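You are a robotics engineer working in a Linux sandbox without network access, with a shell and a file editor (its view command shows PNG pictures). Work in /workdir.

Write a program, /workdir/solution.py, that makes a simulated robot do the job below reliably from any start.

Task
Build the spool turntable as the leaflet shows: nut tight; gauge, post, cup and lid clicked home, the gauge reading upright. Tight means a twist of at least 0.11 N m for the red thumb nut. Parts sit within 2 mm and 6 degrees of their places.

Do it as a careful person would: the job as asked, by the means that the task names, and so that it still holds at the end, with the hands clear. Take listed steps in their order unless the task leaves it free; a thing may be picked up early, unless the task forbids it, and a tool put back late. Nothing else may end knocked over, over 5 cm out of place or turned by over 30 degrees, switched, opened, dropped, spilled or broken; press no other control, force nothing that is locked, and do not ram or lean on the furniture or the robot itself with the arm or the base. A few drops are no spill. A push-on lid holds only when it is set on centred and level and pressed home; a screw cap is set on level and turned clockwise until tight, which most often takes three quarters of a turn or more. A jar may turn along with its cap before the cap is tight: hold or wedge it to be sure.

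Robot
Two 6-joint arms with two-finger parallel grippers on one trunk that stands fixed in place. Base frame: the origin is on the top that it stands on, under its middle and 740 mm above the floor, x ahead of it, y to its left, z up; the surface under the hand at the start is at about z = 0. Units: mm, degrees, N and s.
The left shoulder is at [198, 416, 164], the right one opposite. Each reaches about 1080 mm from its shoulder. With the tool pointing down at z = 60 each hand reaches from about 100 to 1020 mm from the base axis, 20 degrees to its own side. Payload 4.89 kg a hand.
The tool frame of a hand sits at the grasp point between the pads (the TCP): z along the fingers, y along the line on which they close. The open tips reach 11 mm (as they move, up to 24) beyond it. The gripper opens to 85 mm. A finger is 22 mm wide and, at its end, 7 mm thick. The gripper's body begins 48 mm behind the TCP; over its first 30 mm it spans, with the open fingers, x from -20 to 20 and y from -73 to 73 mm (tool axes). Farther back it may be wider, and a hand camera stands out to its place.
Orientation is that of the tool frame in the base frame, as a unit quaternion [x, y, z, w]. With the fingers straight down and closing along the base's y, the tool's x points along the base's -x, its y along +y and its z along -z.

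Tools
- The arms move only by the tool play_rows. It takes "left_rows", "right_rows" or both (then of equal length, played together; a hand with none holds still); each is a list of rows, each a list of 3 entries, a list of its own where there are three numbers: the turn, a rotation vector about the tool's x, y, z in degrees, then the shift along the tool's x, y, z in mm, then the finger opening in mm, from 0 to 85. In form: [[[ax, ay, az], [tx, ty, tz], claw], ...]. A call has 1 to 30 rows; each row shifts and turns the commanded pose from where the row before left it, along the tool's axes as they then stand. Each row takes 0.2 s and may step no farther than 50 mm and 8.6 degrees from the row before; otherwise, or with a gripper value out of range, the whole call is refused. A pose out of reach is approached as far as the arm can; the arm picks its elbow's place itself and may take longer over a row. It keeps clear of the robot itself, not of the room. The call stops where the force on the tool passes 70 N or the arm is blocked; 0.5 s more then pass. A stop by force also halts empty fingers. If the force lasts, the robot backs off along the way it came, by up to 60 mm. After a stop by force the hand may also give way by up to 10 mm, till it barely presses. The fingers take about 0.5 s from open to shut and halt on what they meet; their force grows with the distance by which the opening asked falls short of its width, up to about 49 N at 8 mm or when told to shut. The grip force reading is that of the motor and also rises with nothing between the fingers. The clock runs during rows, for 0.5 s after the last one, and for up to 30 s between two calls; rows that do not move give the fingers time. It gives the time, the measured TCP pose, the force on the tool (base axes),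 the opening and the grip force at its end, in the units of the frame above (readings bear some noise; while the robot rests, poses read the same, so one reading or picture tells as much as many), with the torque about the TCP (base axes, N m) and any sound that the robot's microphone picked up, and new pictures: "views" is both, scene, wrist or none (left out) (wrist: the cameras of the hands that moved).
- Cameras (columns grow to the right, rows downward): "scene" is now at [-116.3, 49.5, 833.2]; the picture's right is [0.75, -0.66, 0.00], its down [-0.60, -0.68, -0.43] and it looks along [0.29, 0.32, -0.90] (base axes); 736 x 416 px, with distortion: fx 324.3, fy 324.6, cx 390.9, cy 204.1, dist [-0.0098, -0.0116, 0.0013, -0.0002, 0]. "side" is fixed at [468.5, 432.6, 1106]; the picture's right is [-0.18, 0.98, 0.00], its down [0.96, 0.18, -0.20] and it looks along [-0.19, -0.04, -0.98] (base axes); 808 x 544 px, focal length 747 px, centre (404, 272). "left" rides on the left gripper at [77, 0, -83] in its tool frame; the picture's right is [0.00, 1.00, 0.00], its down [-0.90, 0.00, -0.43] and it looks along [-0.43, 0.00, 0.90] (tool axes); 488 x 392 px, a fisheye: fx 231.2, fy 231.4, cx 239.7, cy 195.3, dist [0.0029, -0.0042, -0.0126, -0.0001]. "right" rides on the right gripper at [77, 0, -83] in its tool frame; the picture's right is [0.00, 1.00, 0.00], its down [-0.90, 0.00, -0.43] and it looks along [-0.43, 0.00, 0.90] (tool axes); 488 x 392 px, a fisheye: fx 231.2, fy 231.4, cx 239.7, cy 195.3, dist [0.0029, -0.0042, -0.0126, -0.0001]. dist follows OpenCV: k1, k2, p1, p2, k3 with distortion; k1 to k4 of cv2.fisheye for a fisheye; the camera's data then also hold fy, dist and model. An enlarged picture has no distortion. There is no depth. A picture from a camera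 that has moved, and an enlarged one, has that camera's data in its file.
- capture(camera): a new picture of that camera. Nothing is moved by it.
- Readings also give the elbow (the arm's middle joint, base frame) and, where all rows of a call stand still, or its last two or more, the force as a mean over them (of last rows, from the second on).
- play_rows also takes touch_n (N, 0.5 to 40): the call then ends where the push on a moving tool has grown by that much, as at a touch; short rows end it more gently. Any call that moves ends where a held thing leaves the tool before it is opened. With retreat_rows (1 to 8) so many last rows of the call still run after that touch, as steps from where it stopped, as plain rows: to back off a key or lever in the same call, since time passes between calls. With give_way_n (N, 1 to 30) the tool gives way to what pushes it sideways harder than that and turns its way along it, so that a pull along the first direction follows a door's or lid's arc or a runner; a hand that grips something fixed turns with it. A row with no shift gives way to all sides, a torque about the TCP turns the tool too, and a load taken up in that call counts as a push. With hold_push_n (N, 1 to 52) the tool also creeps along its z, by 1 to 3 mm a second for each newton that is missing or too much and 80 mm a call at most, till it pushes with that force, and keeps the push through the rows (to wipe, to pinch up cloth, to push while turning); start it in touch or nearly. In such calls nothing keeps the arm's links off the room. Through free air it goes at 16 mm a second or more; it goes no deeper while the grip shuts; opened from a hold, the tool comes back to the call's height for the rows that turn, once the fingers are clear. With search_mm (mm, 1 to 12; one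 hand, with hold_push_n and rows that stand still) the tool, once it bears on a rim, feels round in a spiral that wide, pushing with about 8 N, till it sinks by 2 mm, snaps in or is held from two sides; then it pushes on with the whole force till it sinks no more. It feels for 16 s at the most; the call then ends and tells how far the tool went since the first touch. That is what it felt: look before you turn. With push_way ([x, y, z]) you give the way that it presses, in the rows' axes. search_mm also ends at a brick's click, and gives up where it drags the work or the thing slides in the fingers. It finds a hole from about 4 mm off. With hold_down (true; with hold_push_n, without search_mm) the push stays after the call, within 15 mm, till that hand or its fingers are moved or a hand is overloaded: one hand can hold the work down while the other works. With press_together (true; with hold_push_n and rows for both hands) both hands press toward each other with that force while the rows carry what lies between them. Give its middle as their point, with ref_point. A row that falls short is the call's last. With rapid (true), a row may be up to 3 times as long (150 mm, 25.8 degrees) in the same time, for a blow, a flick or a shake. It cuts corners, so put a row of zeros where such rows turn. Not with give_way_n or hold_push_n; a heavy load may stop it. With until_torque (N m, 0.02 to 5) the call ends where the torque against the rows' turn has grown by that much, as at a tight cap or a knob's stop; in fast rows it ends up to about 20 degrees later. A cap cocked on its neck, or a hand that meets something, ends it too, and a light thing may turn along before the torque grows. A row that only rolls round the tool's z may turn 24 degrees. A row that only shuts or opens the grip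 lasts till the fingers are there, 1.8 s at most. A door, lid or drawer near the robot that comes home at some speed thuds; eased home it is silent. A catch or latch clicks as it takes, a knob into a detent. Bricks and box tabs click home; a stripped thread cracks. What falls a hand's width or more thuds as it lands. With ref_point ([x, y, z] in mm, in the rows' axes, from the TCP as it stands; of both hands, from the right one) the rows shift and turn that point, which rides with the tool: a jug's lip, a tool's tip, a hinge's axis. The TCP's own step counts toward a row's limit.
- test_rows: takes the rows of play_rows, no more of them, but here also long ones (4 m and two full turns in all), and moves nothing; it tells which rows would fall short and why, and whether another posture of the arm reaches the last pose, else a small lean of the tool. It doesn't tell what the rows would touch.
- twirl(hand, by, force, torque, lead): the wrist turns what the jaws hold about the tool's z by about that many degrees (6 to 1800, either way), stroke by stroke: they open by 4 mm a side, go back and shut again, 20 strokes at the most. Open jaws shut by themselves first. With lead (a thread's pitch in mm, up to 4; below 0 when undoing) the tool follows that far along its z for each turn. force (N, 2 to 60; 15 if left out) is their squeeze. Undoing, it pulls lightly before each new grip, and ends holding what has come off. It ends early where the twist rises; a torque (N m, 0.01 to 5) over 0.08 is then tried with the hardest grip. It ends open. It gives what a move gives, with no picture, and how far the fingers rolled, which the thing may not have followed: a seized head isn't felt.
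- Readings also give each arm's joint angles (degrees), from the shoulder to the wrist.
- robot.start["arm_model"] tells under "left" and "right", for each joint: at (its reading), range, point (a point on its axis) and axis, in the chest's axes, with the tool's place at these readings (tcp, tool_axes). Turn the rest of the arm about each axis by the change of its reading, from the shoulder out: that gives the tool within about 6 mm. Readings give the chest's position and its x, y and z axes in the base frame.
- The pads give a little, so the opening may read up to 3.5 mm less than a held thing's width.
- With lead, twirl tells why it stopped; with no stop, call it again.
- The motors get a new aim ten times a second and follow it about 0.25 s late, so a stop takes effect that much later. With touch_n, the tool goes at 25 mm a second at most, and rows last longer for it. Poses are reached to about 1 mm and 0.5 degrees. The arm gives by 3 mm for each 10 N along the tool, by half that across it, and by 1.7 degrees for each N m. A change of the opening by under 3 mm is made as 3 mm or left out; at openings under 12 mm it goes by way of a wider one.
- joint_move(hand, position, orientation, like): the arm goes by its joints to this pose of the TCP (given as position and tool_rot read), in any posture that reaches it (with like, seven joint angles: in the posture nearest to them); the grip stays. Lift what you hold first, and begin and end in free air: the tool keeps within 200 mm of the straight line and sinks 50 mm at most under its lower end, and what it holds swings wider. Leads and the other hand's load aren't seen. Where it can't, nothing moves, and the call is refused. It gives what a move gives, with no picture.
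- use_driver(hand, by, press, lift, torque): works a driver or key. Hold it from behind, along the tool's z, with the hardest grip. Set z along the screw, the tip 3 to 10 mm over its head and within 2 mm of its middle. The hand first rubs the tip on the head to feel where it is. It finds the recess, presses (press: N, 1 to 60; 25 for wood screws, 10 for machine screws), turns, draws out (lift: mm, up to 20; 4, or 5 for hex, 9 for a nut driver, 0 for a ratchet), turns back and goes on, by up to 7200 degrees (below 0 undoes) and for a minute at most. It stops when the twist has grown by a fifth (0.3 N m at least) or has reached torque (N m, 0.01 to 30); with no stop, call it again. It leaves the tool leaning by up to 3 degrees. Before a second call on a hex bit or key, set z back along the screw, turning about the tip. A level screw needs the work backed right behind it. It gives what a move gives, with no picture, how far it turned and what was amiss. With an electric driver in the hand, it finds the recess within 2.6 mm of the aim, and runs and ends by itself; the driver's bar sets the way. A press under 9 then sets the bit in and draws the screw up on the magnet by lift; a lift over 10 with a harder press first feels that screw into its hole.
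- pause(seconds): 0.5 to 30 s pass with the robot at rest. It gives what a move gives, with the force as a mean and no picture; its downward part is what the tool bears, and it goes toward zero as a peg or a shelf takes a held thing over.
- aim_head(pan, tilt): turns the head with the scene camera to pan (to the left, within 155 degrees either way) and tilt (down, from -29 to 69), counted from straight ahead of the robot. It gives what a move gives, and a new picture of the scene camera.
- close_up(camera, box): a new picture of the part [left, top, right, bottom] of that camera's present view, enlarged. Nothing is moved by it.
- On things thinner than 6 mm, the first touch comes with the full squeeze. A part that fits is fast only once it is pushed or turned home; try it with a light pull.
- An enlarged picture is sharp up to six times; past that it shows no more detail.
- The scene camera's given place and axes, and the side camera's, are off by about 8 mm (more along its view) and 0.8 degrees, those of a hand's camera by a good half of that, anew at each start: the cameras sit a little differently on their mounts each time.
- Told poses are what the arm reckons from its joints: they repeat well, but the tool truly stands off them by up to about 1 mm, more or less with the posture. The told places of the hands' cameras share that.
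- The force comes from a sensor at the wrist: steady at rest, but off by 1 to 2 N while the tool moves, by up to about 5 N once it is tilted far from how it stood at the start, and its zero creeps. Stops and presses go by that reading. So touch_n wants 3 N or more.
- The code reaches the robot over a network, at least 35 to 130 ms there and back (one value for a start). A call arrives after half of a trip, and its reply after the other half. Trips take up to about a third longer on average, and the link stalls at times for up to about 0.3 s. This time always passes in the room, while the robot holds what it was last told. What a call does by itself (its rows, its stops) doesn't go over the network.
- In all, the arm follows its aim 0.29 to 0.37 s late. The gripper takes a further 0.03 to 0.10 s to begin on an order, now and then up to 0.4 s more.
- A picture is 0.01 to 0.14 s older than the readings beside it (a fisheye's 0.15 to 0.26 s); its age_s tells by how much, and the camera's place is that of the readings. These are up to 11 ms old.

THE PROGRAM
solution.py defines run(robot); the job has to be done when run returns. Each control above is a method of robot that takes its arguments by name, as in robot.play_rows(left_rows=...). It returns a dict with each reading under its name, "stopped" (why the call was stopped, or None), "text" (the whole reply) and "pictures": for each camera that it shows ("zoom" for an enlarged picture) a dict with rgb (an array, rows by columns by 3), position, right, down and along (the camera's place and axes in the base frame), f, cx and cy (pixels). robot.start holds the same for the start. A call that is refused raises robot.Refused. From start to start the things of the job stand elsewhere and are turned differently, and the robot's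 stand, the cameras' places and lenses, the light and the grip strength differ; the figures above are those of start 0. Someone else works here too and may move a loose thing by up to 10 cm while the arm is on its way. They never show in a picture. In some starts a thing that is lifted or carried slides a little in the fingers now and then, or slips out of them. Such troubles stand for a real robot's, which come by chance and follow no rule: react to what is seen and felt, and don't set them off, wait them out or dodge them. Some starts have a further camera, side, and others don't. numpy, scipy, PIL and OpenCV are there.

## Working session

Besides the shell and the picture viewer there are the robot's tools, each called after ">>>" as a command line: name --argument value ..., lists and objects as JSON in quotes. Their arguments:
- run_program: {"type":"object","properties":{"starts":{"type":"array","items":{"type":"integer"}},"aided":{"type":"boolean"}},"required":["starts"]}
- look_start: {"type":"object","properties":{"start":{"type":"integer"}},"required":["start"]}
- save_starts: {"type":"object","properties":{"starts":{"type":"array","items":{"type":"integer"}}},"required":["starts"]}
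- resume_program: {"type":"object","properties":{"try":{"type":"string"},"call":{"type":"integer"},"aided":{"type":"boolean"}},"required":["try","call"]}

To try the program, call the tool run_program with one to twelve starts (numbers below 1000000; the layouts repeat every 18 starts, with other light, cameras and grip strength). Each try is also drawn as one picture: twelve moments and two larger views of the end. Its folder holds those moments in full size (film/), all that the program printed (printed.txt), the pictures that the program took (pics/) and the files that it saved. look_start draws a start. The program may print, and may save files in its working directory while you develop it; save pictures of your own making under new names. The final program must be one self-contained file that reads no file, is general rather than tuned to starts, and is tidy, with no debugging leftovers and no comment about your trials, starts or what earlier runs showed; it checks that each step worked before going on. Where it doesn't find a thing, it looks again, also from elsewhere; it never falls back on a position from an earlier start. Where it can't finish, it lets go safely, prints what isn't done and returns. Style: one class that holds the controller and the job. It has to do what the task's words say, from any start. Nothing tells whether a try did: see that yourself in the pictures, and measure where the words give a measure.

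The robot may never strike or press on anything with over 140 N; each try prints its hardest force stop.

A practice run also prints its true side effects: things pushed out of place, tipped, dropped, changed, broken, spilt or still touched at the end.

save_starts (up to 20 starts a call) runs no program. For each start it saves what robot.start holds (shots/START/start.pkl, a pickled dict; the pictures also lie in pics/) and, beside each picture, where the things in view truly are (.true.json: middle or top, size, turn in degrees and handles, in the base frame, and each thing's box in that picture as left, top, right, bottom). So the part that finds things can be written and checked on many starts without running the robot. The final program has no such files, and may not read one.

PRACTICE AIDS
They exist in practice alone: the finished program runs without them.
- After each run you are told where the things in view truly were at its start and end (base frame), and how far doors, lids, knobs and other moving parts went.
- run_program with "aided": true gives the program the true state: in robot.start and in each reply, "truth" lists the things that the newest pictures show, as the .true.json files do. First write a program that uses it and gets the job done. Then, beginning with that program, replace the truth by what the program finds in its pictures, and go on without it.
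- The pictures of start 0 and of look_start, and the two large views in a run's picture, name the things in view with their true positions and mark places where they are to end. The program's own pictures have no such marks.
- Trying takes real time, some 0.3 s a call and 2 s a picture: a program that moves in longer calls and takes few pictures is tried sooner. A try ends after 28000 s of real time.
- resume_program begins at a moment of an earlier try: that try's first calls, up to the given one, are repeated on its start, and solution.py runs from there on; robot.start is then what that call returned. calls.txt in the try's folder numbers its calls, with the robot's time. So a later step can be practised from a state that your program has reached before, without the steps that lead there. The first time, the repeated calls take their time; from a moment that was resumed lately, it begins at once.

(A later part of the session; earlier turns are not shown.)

```bash
cd /workdir/dev; ls -la; wc -l p*.py; cat p2_core.py
```

```text
total 260
drwxr-xr-x 2 agent agent  4096 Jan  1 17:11 .
drwxr-xr-x 8 agent agent  4096 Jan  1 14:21 ..
-rw-r--r-- 1 agent agent  3969 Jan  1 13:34 base.py
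-rwxr-xr-x 1 agent agent   182 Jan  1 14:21 build.sh
-rw-r--r-- 1 agent agent  1649 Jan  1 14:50 cal.py
-rw-r--r-- 1 agent agent  3688 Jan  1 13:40 dims.py
-rw-r--r-- 1 agent agent   353 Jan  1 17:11 ed.py
-rw-r--r-- 1 agent agent  1456 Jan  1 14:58 g.py
-rw-r--r-- 1 agent agent  1994 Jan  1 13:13 geo.py
-rw-r--r-- 1 agent agent   358 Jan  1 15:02 h.py
-rw-r--r-- 1 agent agent   927 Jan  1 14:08 lay.py
-rw-r--r-- 1 agent agent   494 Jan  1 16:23 lf.py
-rw-r--r-- 1 agent agent   367 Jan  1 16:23 lf2.py
-rw-r--r-- 1 agent agent  1137 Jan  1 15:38 lg.py
-rw-r--r-- 1 agent agent  2162 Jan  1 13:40 meas.py
-rw-r--r-- 1 agent agent   654 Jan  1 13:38 mont.py
-rw-r--r-- 1 agent agent   493 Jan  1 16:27 mv.py
-rw-r--r-- 1 agent agent  1672 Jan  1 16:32 off.py
-rw-r--r-- 1 agent agent 25388 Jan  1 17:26 p1_geometry.py
-rw-r--r-- 1 agent agent 15458 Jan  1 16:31 p2_core.py
-rw-r--r-- 1 agent agent  9568 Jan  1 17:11 p3_find.py
-rw-r--r-- 1 agent agent 19448 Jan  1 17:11 p4_job.py
-rw-r--r-- 1 agent agent   805 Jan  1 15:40 pl.py
-rw-r--r-- 1 agent agent   441 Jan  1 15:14 resume.py
-rw-r--r-- 1 agent agent 69862 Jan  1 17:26 sol.py
-rw-r--r-- 1 agent agent   715 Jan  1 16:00 sv.py
-rw-r--r-- 1 agent agent  1668 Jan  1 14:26 t_cal.py
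-rw-r--r-- 1 agent agent  1521 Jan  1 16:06 t_nut.py
-rw-r--r-- 1 agent agent  2478 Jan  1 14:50 t_rec.py
-rw-r--r-- 1 agent agent  1585 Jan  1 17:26 t_run.py
-rw-r--r-- 1 agent agent   502 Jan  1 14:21 t_survey.py
-rw-r--r-- 1 agent agent   600 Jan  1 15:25 vw.py
  521 p1_geometry.py
  283 p2_core.py
  182 p3_find.py
  365 p4_job.py
   16 pl.py
 1367 total


# --------------------------------------------------------------------------- the job

ON_TABLE = np.eye(6)[[0, 1]]
ON_TABLE_TURNING = np.eye(6)[[0, 1, 5]]
IN_SPACE = np.eye(6)[[0, 1, 2]]
IN_SPACE_TURNING = np.eye(6)[[0, 1, 2, 5]]
TALLEST = 70.0
CLEARANCE = 7.0
APPROACH, RELEASE = 12.0, 7.0
PARKING = {"left": ((-333.0, 695.0, 330.0), 145.0), "right": ((360.0, -230.0, 330.0), 20.0)}

LOOKOUTS = {
    "left": [(130, 760, 30), (390, 720, 0), (380, 450, 0), (480, 820, 20), (250, 850, 90)],
    "right": [(380, 130, 0), (130, 130, 0), (320, 290, 50), (480, 60, 30), (250, 60, 90)],
}
CALIBRATION_VIEWS = [(0, 0, 150), (0, -30, 80), (75, 0, 70), (40, 22, 90), (-40, 22, 90), (-75, 0, 70)]
KIT = ("leaflet base tray spool platter race cage gauge pod pod cup lid felt nut post").split()


class TurntableBuilder:
    """Looks, moves and builds. A step that goes wrong raises RuntimeError."""

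    def __init__(self, robot):
        self.robot = robot
        self.state = robot.start
        self.lens = {hand: robot.start["pictures"][hand] for hand in SIDES}
        self.mount = {hand: np.zeros(6) for hand in SIDES}
        self.table = {hand: 0.0 for hand in SIDES}
        self.opening = {hand: 85.0 for hand in SIDES}
        self.aim = {hand: self.pose(hand) for hand in SIDES}
        self.things = [thing(*each) for each in FIXTURES]
        self.walls = np.array([610.0, 1020.0])
        self.held = None
        self.clicked = False

    # ----------------------------------------------------------------------- moving

    def call(self, name, **arguments):
        self.state = getattr(self.robot, name)(**arguments)
        sounds = self.state["text"].partition("heard:")[2]
        self.clicked |= "snap" in sounds or "click" in sounds
        return self.state

    def pose(self, hand):
        """The tool's measured place, with heights counted from the table, and its axes."""
        return (np.array(self.state[hand + "_position"]) - self.table[hand] * UP,
                Rotation.from_quat(self.state[hand + "_tool_rot"]).as_matrix())

    def rows(self, hand, path):
        """The rows that lead from the commanded pose through a list of poses."""
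        poses = [self.aim[hand]] + path
        return [[turn_between(rot, next_rot).tolist(), ((next_pos - pos) @ rot).tolist(),
                 float(self.opening[hand])]
                for (pos, rot), (next_pos, next_rot) in zip(poses, poses[1:])]

    def play(self, hand, path, pace=40.0, rest=0, **options):
        """Moves through the poses at up to `pace` a row, then stands for `rest` rows.
        Returns why the robot stopped early, if it did."""
        poses, steps = [self.aim[hand]] + list(path), []
        for (pos, rot), (next_pos, next_rot) in zip(poses, poses[1:]):
            spin = turn_between(rot, next_rot)
            count = int(max(np.linalg.norm(next_pos - pos) / pace, np.linalg.norm(spin) / 8)) + 1
            steps += [(pos + (next_pos - pos) * k / count, rot @ turn(spin * k / count))
                      for k in range(1, count + 1)]
        steps += [poses[-1]] * rest
        for first in range(0, len(steps), 30):
            part = steps[first:first + 30]
            reply = self.call("play_rows", **{hand + "_rows": self.rows(hand, part)}, **options)
            self.aim[hand] = self.pose(hand) if reply["stopped"] else part[-1]
            if reply["stopped"]:
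                return reply["stopped"]
        return None

    def glide(self, hand, path, pace=40.0):
        """Moves through free air and makes sure that the hand arrives."""
        goal_pos, goal_rot = path[-1]
        for _ in range(3):
            stopped = self.play(hand, path, pace, rest=3)
            if stopped:
                raise RuntimeError(f"the {hand} hand was stopped: {stopped}")
            pos, rot = self.pose(hand)
            if (np.linalg.norm(pos - goal_pos) < 1.5
                    and np.linalg.norm(turn_between(rot, goal_rot)) < 0.9):
                return
            self.aim[hand] = pos, rot
            if np.linalg.norm(pos - goal_pos) > 25:
                break
            path = path[-1:]
        raise RuntimeError(f"the {hand} hand fell short")

    def set_fingers(self, hand, opening):
        self.opening[hand] = float(np.clip(opening, 0, 85))
        self.play(hand, [], rest=3)
        return self.state[hand + "_width"]

    def room(self, points, ignore=()):
        """The distances of points from the table, the walls and all things, up to 40."""
        nearest = np.minimum(points[..., 2], 40)
        nearest = np.minimum(nearest, (self.walls - points[..., :2]).min(-1))
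        for item in self.things:
            near = np.linalg.norm(points[..., :2] - item.pos[:2], axis=-1) < item.shape.span + 40
            if near.any() and not any(item is other for other in ignore):
                nearest[near] = np.minimum(nearest[near], gaps(item, points[near]))
        return nearest

    def carried_points(self, hand):
        """Points on the hand and on what it holds, in tool axes."""
        points = [hand_points(self.opening[hand])] if not self.held else []
        points.append(hand_points(self.state[hand + "_width"]))
        if self.held and self.held.hand == hand:
            points.append(skin(self.held.part.shape) @ self.held.rot.T + self.held.pos)
        return np.vstack(points)

    def routes(self, hand, pos, rot, lowest):
        """Ways to a pose that keep low but clear of all things, the best ones first."""
        start, start_rot = self.aim[hand]
        way = pos - start
        aside = np.cross(UP, way) / max(hypot(way[0], way[1]), 60)
        yaw, swing = heading(start_rot), wrap(heading(rot) - heading(start_rot))
        pitch, tipping = pitch_of(start_rot), pitch_of(rot) - pitch_of(start_rot)
        points, ignore = self.carried_points(hand), [self.held.part] if self.held else []
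        ends = [self.room(points @ axes.T + place + CLEARANCE * UP, ignore).min() - 0.5
                for place, axes in (self.aim[hand], (pos, rot))]
        found = []
        for detour, swing in ((0, swing), (300, swing - np.copysign(360, swing))):
            for bow in (0, 20, -20, 45, -45, 80, -80, 130, -130, 220, -220):
                found.sort(key=lambda each: each[0])
                while found and found[0][0] <= detour + abs(bow):
                    yield found.pop(0)[1]
                count = min(26, 2 + int(np.linalg.norm(way) / 12 + abs(bow) / 8 + abs(swing) / 12))
                shares = np.linspace(0, 1, count + 1)[:, None]
                places = start + way * shares + aside * bow * 4 * shares * (1 - shares)
                places[:, 2] = floor = max(lowest, min(start[2], pos[2]))
                axes = [stance(yaw + swing * t, pitch + tipping * t) for t in shares[:, 0]]
                swept = np.array([points @ each.T for each in axes])
                needs = np.min([np.minimum(CLEARANCE, least + np.linalg.norm((places - end)[:, :2], axis=1) / 5)
                                for least, end in zip(ends, (start, pos))], axis=0)
                low = np.ones(count + 1, bool)
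                while low.any() and places[:, 2].max() < floor + 150:
                    low[low] = self.room(swept[low] + places[low, None], ignore).min(1) < needs[low]
                    places[low, 2] += 4
                heights = np.r_[start[2], places[:, 2], pos[2]]
                places[:, 2] = np.max([heights[:-2], heights[1:-1], heights[2:]], axis=0)
                path = list(zip(places, axes))
                rolls = [wrist_roll(hand, *pose) for pose in path[1:]]
                if not low.any() and None not in rolls and np.abs(np.diff(rolls)).max() < 90:
                    found.append((detour + abs(bow) + 5 * (places[:, 2].mean() - floor), path))
        yield from (path for _, path in sorted(found, key=lambda each: each[0]))

    def travel(self, hand, pos, rot, opening=None, lowest=0.0):
        """Takes the hand to a pose by a way that is in reach and clear of all things."""
        if opening is not None:
            self.opening[hand] = float(opening)
        for path in self.routes(hand, pos, rot, lowest):
            path.append((pos, rot))
            verdict = self.robot.test_rows(**{hand + "_rows": self.rows(hand, path)})["text"]
            if "fall short" not in verdict:
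                return self.glide(hand, path, 16.0 if self.held else 45.0)
        raise RuntimeError(f"no clear way for the {hand} hand")

    def park(self, hand):
        place, yaw = PARKING[hand]
        if np.linalg.norm(self.aim[hand][0] - place) > 5:
            if hand == "left" and self.aim[hand][0][1] < 700:
                self.travel(hand, np.array([250.0, 820.0, 300.0]), stance(65), lowest=200)
            self.travel(hand, np.array(place), stance(yaw), lowest=200)

    def bring_in(self, hand):
        """Gets the other arm out of the way and this one over the work."""
        self.park("right" if hand == "left" else "left")
        if np.linalg.norm(self.aim[hand][0] - PARKING[hand][0]) < 5:
            place, yaw = ((250, 820, 280), 65) if hand == "left" else ((330, 60, 280), 45)
            self.travel(hand, np.array(place, float), stance(yaw))

    # ----------------------------------------------------------------------- seeing

    def look(self, hand, at=None, radius=0.0):
        """A picture of the hand's camera; enlarged round a point if one is given."""
        pos, rot = self.pose(hand)
        lens = self.lens[hand]
        view = Record(hand=hand, pos=pos, rot=rot, opening=self.state[hand + "_width"],
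                      focal=np.array([lens["f"], lens["fy"]]), dist=lens["dist"],
                      centre=np.array([lens["cx"], lens["cy"]]), field=None, colours=None)
        mount_view(view, self.mount[hand])
        if at is None:
            picture = self.robot.capture(camera=hand)["pictures"][hand]
        else:
            size = np.array(lens["rgb"].shape[1::-1])
            half = int(np.clip(1.1 * lens["f"] * radius / np.linalg.norm(at - view.eye), 44, 150))
            middle = np.clip(project(view, at), half, size - half).astype(int)
            box = [*(middle - half).tolist(), *(middle + half).tolist()]
            picture = self.robot.close_up(camera=hand, box=box)["pictures"]["zoom"]
            view.focal, view.dist = np.array([picture["f"]] * 2), None
            view.centre = np.array([picture["cx"], picture["cy"]])
        axes = np.array([picture[name] for name in ("right", "down", "along")]).T
        view.rot = Rotation.from_matrix(axes @ CAMERA_AXES.T).as_matrix()
        view.rgb = np.asarray(picture["rgb"])
        view.soft = np.sqrt(cv2.GaussianBlur(view.rgb.astype(np.float32), (0, 0), 0.8) + 4)
        mount_view(view, self.mount[hand])
        if self.held and self.held.hand == hand:
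            self.held.part.pos = pos + view.rot @ self.held.pos
            self.held.part.rot = view.rot @ self.held.rot
        return view

    def in_sight(self, view, points, subjects):
        """Which points are in the picture and hidden by nothing that is known."""
        seen = in_picture(view, project(view, points)) & ~behind_hand(view, points)
        others = [item for item in self.things if not any(item is each for each in subjects)]
        for item in subjects + others:
            seen &= ~behind(item, points, view.eye)
        return seen

    def outline(self, view, subjects, ways):
        """The subjects' visible edge points, their pixels and normals, and how the pixels
        move as the subjects move in each of the ways (a shift and a turn each)."""
        step = (12 if view.dist is None else 4) * np.linalg.norm(subjects[0].pos - view.eye) / view.focal[0]
        points, tangents = (np.vstack(each) for each in
                            zip(*(edges(item, view.eye, step) for item in subjects)))
        seen = self.in_sight(view, points, subjects)
        points, tangents = points[seen], tangents[seen]
        pixels = project(view, points)
        along = project(view, points + 0.1 * tangents) - pixels
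        normals = along[:, ::-1] * [-1, 1] / (np.linalg.norm(along, axis=1, keepdims=True) + 1e-9)
        moves = [way[:3] + np.cross(np.radians(way[3:]), points - subjects[0].pos) for way in ways]
        slopes = np.dstack([10 * (project(view, points + 0.1 * move) - pixels) for move in moves])
        return points, pixels, normals, slopes

    def match(self, view, subjects, ways, spans):
        """Moves the subjects together, in the given ways and by up to their spans, to
        where their edges lie on the picture's. Returns how well they do, from 0 to 1."""
        spans = np.array(spans, float)

        def apply(amounts):
            change = amounts @ ways
            move_together(subjects, change[:3], turn(change[3:]))

        scale = view.focal[0] / np.linalg.norm(subjects[0].pos - view.eye)
        fine = max(0.8, 0.2 * scale)
        blur = np.inf
        while blur > fine:
            points, pixels, normals, slopes = self.outline(view, subjects, ways)
            if len(points) < 12:
                return 0.0
            rates = np.sqrt((slopes ** 2).sum(1).mean(0))
            blur = max(fine, min(0.6 * blur, (np.prod(2 * spans * rates) / 6000) ** (1 / len(ways))))
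            counts = np.minimum(np.ceil(spans * rates / blur), 60).astype(int)
            grid = np.stack(np.meshgrid(*(np.arange(-n, n + 1) * span / n for n, span
                                          in zip(counts, spans))), -1).reshape(-1, len(ways))
            few = slice(None, None, len(points) // 160 + 1)
            shifted = pixels[few] + (slopes[few] @ grid.T.astype(np.float32)).transpose(2, 0, 1)
            apply(grid[edge_agreement(view, shifted, normals[few], blur).argmax()])
            spans = np.minimum(spans, 2.5 * blur / rates)
        for span in (2.5 * fine, 2 * fine, 1.6 * fine):
            points, pixels, normals, slopes = self.outline(view, subjects, ways)
            if len(points) < 12:
                return 0.0
            misses, found = nearest_edges(view, pixels, normals, span)
            across = np.einsum("ni,nik->nk", normals, slopes)
            apply(robust_step(across[found], misses[found], 0.6 * fine, 0.2 * rates ** 2))
        view.seen = (points[found], (pixels + normals * misses[:, None])[found], normals[found])
        return float(edge_agreement(view, pixels[None], normals, fine)[0])

    def colour_share(self, view, subjects):
        """The share of the first subject's upper faces that shows its own colour."""
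        item = subjects[0]
        if item.shape.drums and item.kind not in ("base", "tray"):
            points = np.vstack([ring(d.at, radius, d.top + 0.2, 3)[0] for d in item.shape.drums
                                for radius in np.arange(d.radius - 2, d.bore + 1, -2.5)])
        else:
            plate = item.shape.plate
            spread = np.array(list(product(np.linspace(-0.9, 0.9, 12), repeat=2)))
            points = np.c_[spread * plate.half, np.full(len(spread), plate.top + 0.2)]
        points = points @ item.rot.T + item.pos
        points = points[self.in_sight(view, points, subjects)]
        if len(points) < 5:
            return 0.0
        return float(sample(colour_mask(view, item.shape.colour), project(view, points)[None]).mean())

    def group(self, carrier):
        """A thing and all that it carries."""
        return [carrier] + [item for item in self.things if item.on is carrier]
```

```bash
cd /workdir/dev; cat p1_geometry.py
```

```text
"""Builds the spool turntable with both arms, guided by the two hand cameras.

Every thing is modelled as a few drums and slabs. The models are matched to the
edges in the pictures to find where things are, and the same models keep the
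hands clear of them. Lengths are in mm, angles in degrees, forces in N.
"""

from itertools import product, takewhile
from math import acos, asin, atan2, cos, degrees, hypot, radians, sin
from types import SimpleNamespace as Record

import cv2
import numpy as np
from scipy.spatial.transform import Rotation

UP = np.array([0.0, 0.0, 1.0])

# --------------------------------------------------------------------------- the kit


def drum(radius, bottom, top, bevel=0.0, bore=0.0, funnel=0.0, at=(0.0, 0.0)):
    """An upright cylinder with a bevelled top edge and, maybe, a funnelled bore."""
    return Record(radius=radius, bottom=bottom, top=top, bevel=bevel, bore=bore,
                  funnel=funnel, at=np.array(at, float))


def slab(length, width, bottom, top, corner=0.0):
    """A plate with rounded corners, centred on the thing's origin."""
    return Record(half=np.array([length, width]) / 2, bottom=bottom, top=top, corner=corner)


def shape(colour, drums=(), plate=None, grip=None, repeat=0):
    """grip: width between the fingers, and their lowest height over the thing's foot.
    repeat: the turn after which it looks the same again; 0 for a round thing."""
    reach = np.linalg.norm(plate.half) if plate and not drums else max(
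        [np.linalg.norm(d.at) + d.radius for d in drums] + [max(plate.half) if plate else 0])
    top = max([d.top for d in drums] + [plate.top if plate else 0])
    return Record(colour=colour, drums=drums, plate=plate, grip=grip, repeat=repeat,
                  reach=reach, top=top, span=hypot(reach, max(top, 0.7 * reach if plate else 0)))


STUD, GAUGE_RING, SOCKET = (-25.0, 0.0), (76.0, -36.0), (80.0, 41.5)
POD_RINGS = [(-91.0, -50.0), (-91.0, 50.0)]
BASE_CORNERS = [(110, 70), (-110, 70), (-110, -70), (110, -70)]
POCKETS = [(36 * cos(radians(a)), 36 * sin(radians(a))) for a in range(0, 360, 60)]
TRAY_SEATS = list(product((-46.0, 0.0, 46.0), (-23.0, 23.0)))

SHAPES = {
    "leaflet": shape("grey", plate=slab(297, 420, -150, 0), repeat=360),
    "base": shape("grey", [drum(5, 12, 51.2, 1, at=STUD), drum(3, 51.2, 62, 1.2, at=STUD),
                           drum(24.4, 12, 19.2, 0, 21.25, 1.2, GAUGE_RING),
                           drum(12, 12, 30, 0, 8.2, 1.2, SOCKET)]
                  + [drum(16.6, 12, 24, 0, 13.35, 1.2, at) for at in POD_RINGS],
                  slab(220, 140, 0, 12, 10), (10, 36), 360),
    "tray": shape("grey", [drum(10, 5, 9, at=at) for at in TRAY_SEATS],
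                  slab(140, 90, 0, 5, 6), repeat=180),
    "spool": shape("grey", [drum(50, 41, 44, 0, 26, 2), drum(46.5, 3, 41), drum(50, 0, 3)],
                   grip=(26, 18)),
    "platter": shape("blue", [drum(54.7, 0, 5), drum(25.4, 5, 19, 2, 5.2)], grip=(50.8, 6.5)),
    "race": shape("grey", [drum(50, 0, 3), drum(15, 3, 14, 0, 5.2)], grip=(30, 4.5)),
    "cage": shape("orange", [drum(50, 0, 6), drum(20, 6, 14.5, 0, 15.4)]
                  + [drum(0, 6, 6, 0, 8.3, at=at) for at in POCKETS], grip=(40, 7.3), repeat=60),
    "gauge": shape("grey", [drum(21, 0, 17.2, 1)], slab(30, 20, 17.2, 17.2), (42, 8.7), 360),
    "pod": shape("grey", [drum(13, 35, 40, 1.2), drum(12.95, 5, 35), drum(13, 1.2, 5), drum(11.8, 0, 1.2)],
                 grip=(26, 19)),
    "cup": shape("yellow", [drum(15, 0, 21.3, 0, 11.3, 1.1)], grip=(30, 4)),
    "lid": shape("teal", [drum(15, 0, 14, 1)], grip=(30, 3)),
    "felt": shape("pink", [drum(11, 0, 18, 1)], grip=(22, 9.7)),
    "nut": shape("red", [drum(10.9, 0, 13, 0, 3), drum(0, 13, 13, 0, 4)], grip=(22, 2.5)),
    "post": shape("grey", [drum(8, 0, 38), drum(5, 38, 47, 1.2)], grip=(16, 21)),
    "stud": shape("grey", [drum(5, 12, 62)], grip=(10, 36)),
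    "column": shape("grey", [drum(75, 0, 30), drum(66, 30, 220)]),
    "mast": shape("grey", [drum(46, 0, 115), drum(36, 90, 115, at=(42, 0)),
                           drum(30, 115, 300, at=(-10, 0))]),
    "ball": shape("grey", [drum(7, 2, 16, 3)], grip=(16, 5)),
}
BALL_RADIUS = 8.0
SPOOL_WALL = 36.8
FELT_PINCH = 19.5
LEAFLET_SLOPE = 62.0
NUT_HOME, NUT_TORQUE, THREAD_PITCH = 51.2, 0.18, 1.0


def fitting(kind, hand, support, site, entry, seat, clicks=False):
    """A step of the leaflet: a part goes to a site on its support. Its foot begins to
    engage at the height `entry` over the table and comes to rest at `seat`."""
    where = np.add(SUPPORTS[support], site)
    hover = max(entry, 63 if tuple(where) == STUD else 0) + 9
    return Record(kind=kind, hand=hand, support=support, site=site, where=where, hover=hover,
                  entry=entry, seat=seat, clicks=clicks)


MIDDLE = (0.0, 0.0)
SUPPORTS = {"base": MIDDLE, "race": STUD, "cage": STUD, "platter": STUD, "post": SOCKET, "cup": SOCKET}
STEPS = [
    *(fitting("pod", "left", "base", site, 24, 12) for site in POD_RINGS),
    fitting("gauge", "right", "base", GAUGE_RING, 19.2, 12, clicks=True),
    fitting("race", "left", "base", STUD, 51.2, 12),
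    fitting("cage", "left", "race", MIDDLE, 26, 15),
    *(fitting("ball", "left", "cage", site, 21, 15) for site in POCKETS),
    fitting("platter", "right", "base", STUD, 51.2, 31),
    fitting("nut", "right", "base", STUD, 62, 57),
    fitting("post", "right", "base", SOCKET, 30, 12, clicks=True),
    fitting("cup", "right", "post", MIDDLE, 59, 50, clicks=True),
    fitting("felt", "right", "cup", MIDDLE, 71.3, 63.3),
    fitting("lid", "right", "cup", MIDDLE, 81.3, 71.3, clicks=True),
    fitting("spool", "right", "platter", MIDDLE, 50, 36),
]

# Colours as log(red / green), log(blue / green) and log(green), less those of the mat.
COLOURS = [
    ("mat", (0, 0, -0.1)), ("grey", (0.24, 0.11, 0.42)), ("grey", (0.23, 0.16, -0.7)),
    ("orange", (0.82, -0.45, -0.26)), ("blue", (-0.22, 0.65, -0.26)),
    ("pink", (0.62, 0.25, -0.04)), ("red", (1.05, 0.05, -0.5)), ("yellow", (0.42, -0.9, 0.15)),
    ("teal", (-0.55, 0.12, 0.1)), ("green", (-0.6, -0.6, -0.5)),
]

# --------------------------------------------------------------------------- the robot

SIDES = {"left": 1.0, "right": -1.0}
CAMERA_AT = np.array([77.0, 0.0, -83.0])
CAMERA_AXES = Rotation.from_euler("xyz", [-25.52, 0, 90], degrees=True).as_matrix()
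MAST = np.array([-160.0, 0.0, 250.0])
PITCHES = (0, -10, -20, 10, -30, -40)
FIXTURES = [("column", (60, 420, 0)), ("column", (60, -420, 0)), ("mast", (0, 0, 0))]


def turn(vector):
    """The rotation matrix of a rotation vector in degrees."""
    return cv2.Rodrigues(np.radians(np.asarray(vector, float)))[0]


def turn_between(first, second):
    """The rotation vector from one orientation to another, in the axes of the first."""
    return Rotation.from_matrix(first.T @ second).as_rotvec(degrees=True)


def wrap(angle, period=360):
    return (angle + period / 2) % period - period / 2


def heading(rot):
    """The turn of a thing about the vertical."""
    return degrees(atan2(-rot[0, 1], rot[1, 1]))


def stance(yaw, pitch=0.0):
    """The tool pointing down with its camera on the -x side, tipped by pitch (below 0:
    toward the camera's side) and then turned by yaw."""
    return turn([0, 0, yaw]) @ turn([0, 180 - pitch, 0])


def pitch_of(rot):
    return degrees(asin(np.clip(-rot[2, 0], -1, 1)))


def tip_length(opening):
    """How far the fingertips reach beyond the TCP."""
    return float(np.interp(opening, [0, 16, 30, 42, 50, 70, 85],
                           [24.3, 24.4, 23.7, 22.4, 21.0, 16.4, 11.2]))


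def hand_points(opening):
    """Points on the outside of the fingers, the gripper and its camera, in tool axes."""
    inner, tip = opening / 2, tip_length(opening)
    points = []
    for back, thick in ((0, 7.3), (8, 7.3), (17, 8), (27, 15), (37, 24), (50, 34)):
        points += [(x, side * y, tip - back) for x in (-11, -5.5, 0, 5.5, 11)
                   for y in (inner, inner + thick) for side in (-1, 1)]
    points += [(x, y, z) for x in (-22, 22) for y in (-74, -37, 0, 37, 74) for z in (-48, -80)]
    points += [(radius * cos(a), radius * sin(a), z) for a in np.arange(8) * np.pi / 4
               for radius, z in ((46, -90), (46, -150), (65, -210), (65, -300))]
    points += [CAMERA_AT + corner for corner in product((-22, 22), repeat=3)]
    return np.array(points, float)


def grip_pose(part, yaw, pitch):
    """The tool's pose when it grips a standing part at this yaw and pitch."""
    width, low = part.shape.grip
    rot, side = stance(yaw, pitch), 1 if pitch > 0 else -1
    inset = 6.0 if part.kind == "ball" else 11 * cos(radians(pitch)) * (1 - abs(pitch) / 55)
    corner = part.pos + low * UP + turn([0, 0, yaw]) @ (-side * inset, 0, 0)
    aside = SPOOL_WALL if part.kind == "spool" else 0.0
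    return corner - rot @ (11 * side, aside, tip_length(width)), rot


def grip_on(hand, part, pos, rot):
    """How a part lies in a hand that is at this pose."""
    return Record(hand=hand, part=part, pos=(part.pos - pos) @ rot, rot=rot.T @ part.rot, bias=None)


def off_line(point, first, second):
    """The distance of a point from the line between two others."""
    way = second - first
    along = min(1.0, max(0.0, (point - first) @ way / (way @ way)))
    return float(np.linalg.norm(point - first - along * way))


def wrist_roll(hand, pos, rot):
    """The last joint's angle at this tool pose; None if the arm can't take the pose
    with its elbow up and clear of the robot."""
    side, along = SIDES[hand], rot[:, 2]
    foot = np.array([60.0, 420.0 * side, 0.0])
    hub = foot + 164 * UP
    wrist = pos - 242 * along - hub
    out = hypot(wrist[0], wrist[1])
    if out < 150:
        return None
    swing = atan2(wrist[1], wrist[0]) + side * asin(134 / out)
    ahead = np.array([cos(swing), sin(swing), 0])
    aside = side * np.array([sin(swing), -cos(swing), 0])
    if abs(swing) > radians(167) or abs(along @ aside) > 0.82:
        return None
    link = ahead * -(along @ UP) + UP * (along @ ahead)
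    link /= np.linalg.norm(link)
    span = wrist - 100 * link - 134 * aside
    bend = (span @ span - 425 ** 2 - 392 ** 2) / (2 * 425 * 392)
    if not cos(radians(157.5)) < bend < cos(radians(10)):
        return None
    lean = atan2(span @ ahead, span[2]) - atan2(392 * sin(acos(bend)), 425 + 392 * bend)
    elbow = hub + 425 * (sin(lean) * ahead + cos(lean) * UP)
    shoulder, upper_end = hub + 138 * aside, elbow + 138 * aside
    camera, body = pos + rot @ CAMERA_AT, pos - 90 * along
    other = foot * [1, -1, 1]
    roll = degrees(atan2(np.cross(link, rot[:, 0]) @ along, -link @ rot[:, 0]))
    margins = [
        168 - abs(roll),
        off_line(camera, foot, hub) - 105,
        min(off_line(camera, hub, shoulder), off_line(camera, shoulder, upper_end)) - 114,
        off_line(camera, elbow, hub + span) - 112,
        min(off_line(body, hub, shoulder), off_line(body, shoulder, upper_end)) - 146,
        off_line(MAST, shoulder, upper_end) - 228,
        hypot(*(upper_end - MAST)[:2]) - 185,
        off_line(camera, other, other + 200 * UP) - 108,
        min(off_line(body + k * rot[:, 1], other, other + 200 * UP) - least
            for k, least in ((-50, 128), (0, 133), (50, 128))),
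    ]
    return roll if min(margins) > 0 else None


def well_in_reach(hand, pos, rot, spare=8.0):
    """Whether the arm can take this pose and those a little to each side of it."""
    return all(wrist_roll(hand, pos + spare * np.array(way), rot) is not None
               for way in ((1, 0, 0), (-1, 0, 0), (0, 1, 0), (0, -1, 0)))


def in_reach(step, pos, rot, spare=8.0):
    """Whether a step's hand gets to its site while the base stands at this pose."""
    part = thing(step.kind, pos + rot @ (*step.where, step.seat))
    yaws = range(0, 360, 30)
    if step.kind == "nut":
        return sum(well_in_reach(step.hand, *grip_pose(part, yaw, 0), spare) for yaw in yaws) > 10
    return any(well_in_reach(step.hand, *grip_pose(part, yaw, pitch), spare)
               for pitch in PITCHES for yaw in yaws)


# --------------------------------------------------------------------------- solids


def thing(kind, pos, rot=None):
    """A thing of the kit at a place; `on` is the thing that carries it, if any."""
    return Record(kind=kind, shape=SHAPES[kind], pos=np.array(pos, float),
                  rot=np.eye(3) if rot is None else rot, on=None)


def middle_of(item):
    return item.pos + item.shape.top / 2 * item.rot[:, 2]


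def move_together(things, shift, spin):
    """Turns the things about the first one's origin, then shifts them."""
    pivot = things[0].pos.copy()
    for each in things:
        each.pos = pivot + spin @ (each.pos - pivot) + shift
        each.rot = spin @ each.rot


def gaps(item, points):
    """The distances of points from a thing; below 0 inside it."""
    local = (points - item.pos) @ item.rot
    solids = [(np.linalg.norm(local[..., :2] - d.at, axis=-1) - d.radius, d)
              for d in item.shape.drums if d.radius]
    plate = item.shape.plate
    if plate:
        edge = np.abs(local[..., :2]) - plate.half + plate.corner
        solids.append((np.linalg.norm(np.maximum(edge, 0), axis=-1)
                       + np.minimum(edge.max(-1), 0) - plate.corner, plate))
    nearest = np.inf
    for beside, solid in solids:
        over = np.maximum(local[..., 2] - solid.top, solid.bottom - local[..., 2])
        outside = np.hypot(np.maximum(beside, 0), np.maximum(over, 0))
        nearest = np.minimum(nearest, outside + np.minimum(np.maximum(beside, over), 0))
    return nearest


def ring(at, radius, height, step):
    """Points round a level circle, with their tangents."""
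    angle = np.linspace(0, 2 * np.pi, max(12, int(2 * np.pi * radius / step)), endpoint=False)
    c, s = np.cos(angle), np.sin(angle)
    return np.c_[at[0] + radius * c, at[1] + radius * s, 0 * c + height], np.c_[-s, c, 0 * c]


def skin(form):
    """Points on the underside and round the rims of a round part, in its own axes."""
    widest = max(form.drums, key=lambda d: d.radius)
    rims = [(radius, 0) for radius in np.arange(widest.radius, 0, -9)]
    rims += [(d.radius, d.top) for d in form.drums if d.radius]
    return np.vstack([ring(MIDDLE, radius, height, 8)[0] for radius, height in rims])


def line(first, second, step):
    """Points along a straight edge, short of its ends, with their tangents."""
    first, second = np.array(first, float), np.array(second, float)
    length = np.linalg.norm(second - first)
    count = max(1, int(length / step))
    points = first + (np.arange(count)[:, None] + 0.5) / count * (second - first)
    return points, np.tile((second - first) / length, (count, 1))


def edges(item, eye, step):
    """Points and tangents of the rims and outlines that a thing may show to an eye."""
    eye = (eye - item.pos) @ item.rot
    found = []
    if item.kind == "ball":
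        points, tangents = ring((0, 0), BALL_RADIUS, 0, step / 2)
        facing = Rotation.align_vectors([eye - BALL_RADIUS * UP], [UP])[0]
        found.append((facing.apply(points) + BALL_RADIUS * UP, facing.apply(tangents)))
    for d in item.shape.drums if item.kind != "ball" else ():
        rims = {(d.radius - d.bevel, d.top), (d.radius, d.top - d.bevel), (d.radius, d.bottom),
                (d.bore + d.funnel, d.top), (d.bore, d.top - d.funnel)}
        found += [ring(d.at, radius, height, step) for radius, height in sorted(rims) if radius]
        way = eye[:2] - d.at
        if d.top - d.bottom > 4 and np.linalg.norm(way) > d.radius + 1:
            for sign in (-1, 1):
                angle = atan2(way[1], way[0]) + sign * acos(d.radius / np.linalg.norm(way))
                x, y = d.at + d.radius * np.array([cos(angle), sin(angle)])
                found.append(line((x, y, d.bottom), (x, y, d.top - d.bevel), step / 2))
    plate = item.shape.plate
    if plate:
        for axis, sign in product((0, 1), (-1, 1)):
            ends = np.zeros((2, 3))
            ends[:, axis] = sign * plate.half[axis]
            ends[:, 1 - axis] = np.array([-1, 1]) * (plate.half[1 - axis] - plate.corner)
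            side_seen = plate.bottom == 0 and sign * eye[axis] > plate.half[axis]
            found.append(line(*(ends + (0 if side_seen else plate.top) * UP), step))
    points, tangents = (np.vstack(each) for each in zip(*found))
    return points @ item.rot.T + item.pos, tangents @ item.rot.T


def behind_box(points, eye, low, high):
    """Which points an upright box hides from an eye."""
    way = eye - points + 1e-9
    first, second = (np.array(low) - points) / way, (np.array(high) - points) / way
    enter, leave = np.minimum(first, second).max(1), np.maximum(first, second).min(1)
    return np.maximum(enter, 0) < np.minimum(leave, 1)


def behind(item, points, eye):
    """Which points a thing hides from an eye."""
    points, eye = (points - item.pos) @ item.rot, (eye - item.pos) @ item.rot
    way = eye - points + 1e-9
    hidden = np.zeros(len(points), bool)
    for d in item.shape.drums:
        if d.radius and item.kind != "ball":
            ends = (np.array([[d.bottom + 0.1], [d.top - d.bevel - 0.1]]) - points[:, 2]) / way[:, 2]
            enter, leave = np.maximum(ends.min(0), 0), np.minimum(ends.max(0), 1)
            start, run = points[:, :2] - d.at, way[:, :2]
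            closest = np.clip(-(start * run).sum(1) / (run * run).sum(1), enter, leave)
            near, far = (np.linalg.norm(start + t[:, None] * run, axis=1) for t in (closest, leave))
            hidden |= (enter < leave) & (near < d.radius - 0.1) & (far > d.bore + d.funnel)
    plate = item.shape.plate
    if plate and plate.top > plate.bottom:
        hidden |= behind_box(points, eye, (*(1 - plate.half), plate.bottom),
                             (*(plate.half - 1), plate.top - 0.5))
    return hidden


def behind_hand(view, points):
    """Which points the hand hides from its own camera."""
    points, eye = (points - view.pos) @ view.rot, (view.eye - view.pos) @ view.rot
    inner, tip = view.opening / 2, tip_length(view.opening)
    hidden = behind_box(points, eye, (-40, -75, -200), (28, 75, -42))
    for flip in ([1, 1, 1], [1, -1, 1]):
        for low, high in (((-12, inner - 1, -48), (12, inner + 9, tip + 1)),
                          ((-15, inner - 1, -48), (15, inner + 26, tip - 22)),
                          ((-20, 3, -60), (20, inner + 45, tip - 40))):
            hidden |= behind_box(points * flip, eye * flip, low, high)
    return hidden


# --------------------------------------------------------------------------- pictures


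def mount_view(view, mount):
    """Places a view's camera, given its mount's offset (shift, then turn) on the hand."""
    view.eye = view.pos + view.rot @ (CAMERA_AT + mount[:3])
    view.axes = view.rot @ CAMERA_AXES @ turn(mount[3:])


def project(view, points):
    """The pixels of points in a view."""
    local = (points - view.eye) @ view.axes
    if view.dist is None:
        return local[..., :2] / np.maximum(local[..., 2:], 1) * view.focal + view.centre
    aside = np.maximum(np.linalg.norm(local[..., :2], axis=-1, keepdims=True), 1e-9)
    angle = np.minimum(np.arctan2(aside, local[..., 2:]), 1.5)
    bent = angle * np.polyval([*view.dist[::-1], 1], angle ** 2)
    return local[..., :2] / aside * bent * view.focal + view.centre


def in_picture(view, pixels, border=3):
    height, width = view.rgb.shape[:2]
    return ((pixels > border) & (pixels < [width - 1 - border, height - 1 - border])).all(-1)


def sample(image, pixels, interpolation=cv2.INTER_LINEAR):
    """An image's values at a grid of pixels; 0 outside."""
    return cv2.remap(image, pixels.astype(np.float32), None, interpolation)


def edge_field(view):
    """For each pixel: how clearly an edge runs there, and its doubled direction."""
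    if view.field is None:
        dx, dy = (cv2.Sobel(view.soft, -1, *order) / 8 for order in ((1, 0), (0, 1)))
        xx, yy, xy = (dx * dx).sum(2), (dy * dy).sum(2), (dx * dy).sum(2)
        view.noise = float(np.sqrt(np.percentile(xx + yy, 30))) + 0.003
        view.field = np.dstack([xx - yy, 2 * xy]) / (xx + yy + (5 * view.noise) ** 2)[..., None]
    return view.field


def edge_agreement(view, pixels, normals, blur):
    """How well each row of pixels lies on edges with these normals: 0 by chance, 1 at best."""
    field = sample(cv2.GaussianBlur(edge_field(view), (0, 0), blur), pixels)
    doubled = np.c_[normals[:, 0] ** 2 - normals[:, 1] ** 2, 2 * normals.prod(1)]
    return field.reshape(len(pixels), -1) @ doubled.astype(np.float32).ravel() / len(normals)


def nearest_edges(view, pixels, normals, span):
    """The offsets along the normals to the strongest edges nearby, and which were found."""
    edge_field(view)
    offsets = np.arange(-span - 1, span + 1.01, 0.5)
    across = pixels[:, None] + normals[:, None] * offsets[:, None]
    along = normals[:, None, ::-1] * [-1, 1]
    profile = sum(sample(view.soft, across + k * along, cv2.INTER_CUBIC) for k in (-1.2, 0, 1.2)) / 3
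    slope = np.linalg.norm(profile[:, 2:] - profile[:, :-2], axis=2)
    peak = np.clip(slope.argmax(1), 1, slope.shape[1] - 2)
    before, at, after = (slope[np.arange(len(peak)), peak + k] for k in (-1, 0, 1))
    exact = offsets[peak + 1] + 0.25 * (before - after) / np.minimum(before - 2 * at + after, -1e-6)
    return exact, (at >= before) & (at >= after) & (at > 3 * view.noise)


def robust_step(slopes, misses, scale, stiffness):
    """The change of the unknowns that best removes the misses, with outliers played down."""
    step = np.zeros(slopes.shape[1])
    for _ in range(6):
        weighted = slopes.T / (1 + ((misses - slopes @ step) / scale) ** 2)
        step = np.linalg.solve(weighted @ slopes + np.diag(stiffness), weighted @ misses)
    return step


def figures_on_top(view, gauge):
    """How far the ink on the gauge's display lies toward its upper edge, where the bold
    figures are: below 0 if the gauge is in truth turned by half a turn."""
    x, y = np.meshgrid(np.arange(-14, 14.1, 0.25), np.arange(-9, 9.1, 0.25))
    face = np.dstack([x, y, 0 * x + gauge.shape.top]) @ gauge.rot.T + gauge.pos
    shade = np.log(sample(view.soft[..., 1], project(view, face)) + 1)
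    ink = cv2.morphologyEx(shade, cv2.MORPH_BLACKHAT, np.ones((13, 13)))
    return float((ink * y).sum() / (ink.sum() + 1e-9))


def colour_mask(view, colour):
    """1 at the pixels that are nearer to this colour than to any other known one."""
    if view.colours is None:
        red, green, blue = cv2.split(np.log(view.soft ** 2 + 4))
        tint = np.dstack([red - green, blue - green, green])
        mat = (tint[..., 0] < -0.08) & (tint[..., 1] < 0.02) & (tint[..., :2].sum(2) < -0.2)
        tint -= np.median(tint[mat], axis=0) if mat.mean() > 0.02 else (-0.23, -0.14, 4.9)
        view.colours = np.argmin([(((tint - known) * (1, 1, 0.25)) ** 2).sum(2)
                                  for _, known in COLOURS], axis=0)
    return np.array([name == colour for name, _ in COLOURS], np.float32)[view.colours]


def likely_places(view, kind, around, reach):
    """Things of a kind wherever the mat round a point shows a patch of their colour and
    size, each with how well the patch suits."""
    form = SHAPES[kind]
    cell, border = (4.0, 12.0) if form.reach > 30 else (1.5, 6.0)
    face = form.plate if form.reach > 60 else max(form.drums, key=lambda d: d.radius)
    steps = np.arange(-reach - form.reach, reach + form.reach, cell)
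    ground = np.dstack([*np.meshgrid(around[0] + steps, around[1] + steps),
                        np.full((len(steps),) * 2, face.top)])
    pixels = project(view, ground)
    coloured, mat = (sample(colour_mask(view, name), pixels) for name in (form.colour, "mat"))
    size = int((1.3 * form.reach + border) / cell)
    offsets = np.dstack(np.meshgrid(*[np.arange(-size, size + 1) * cell] * 2))
    yaws = range(-40, 41, 5) if kind == "leaflet" else range(-180, 0, 9) if form.reach > 60 else [0]
    scores = []
    for yaw in yaws:
        local = offsets @ turn([0, 0, yaw])[:2, :2]
        if kind == "leaflet":
            outside = np.maximum(-local[..., 0], np.abs(local[..., 1]) - face.half[1])
            outside[local[..., 0] > 20] = np.inf
        elif face is form.plate:
            outside = (np.abs(local) - face.half).max(2)
        else:
            outside = np.linalg.norm(local, axis=2) - face.radius
            outside[outside < face.bore - face.radius] = np.inf
        inside, rim = outside < 0, (outside > 1) & (outside < 1 + border)
        scores.append(np.prod([cv2.filter2D(image, -1, mask / mask.sum(), borderType=cv2.BORDER_CONSTANT)
                               for image, mask in ((coloured, inside), (mat, rim))], axis=0))
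    best, found = np.max(scores, axis=0), []
    while len(found) < 8 and best.max() > 0.25:
        row, column = np.unravel_index(best.argmax(), best.shape)
        item = thing(kind, [*ground[row, column, :2], 0],
                     turn([0, 0, yaws[np.argmax([score[row, column] for score in scores])]]))
        if kind == "leaflet":
            item.rot = item.rot @ turn([0, -LEAFLET_SLOPE, 0])
            item.pos += face.half[0] * item.rot[:, 0]
        found.append((float(best[row, column]), item))
        cv2.circle(best, (int(column), int(row)), int(max(form.reach, 20) / cell), 0, -1)
    return found
```

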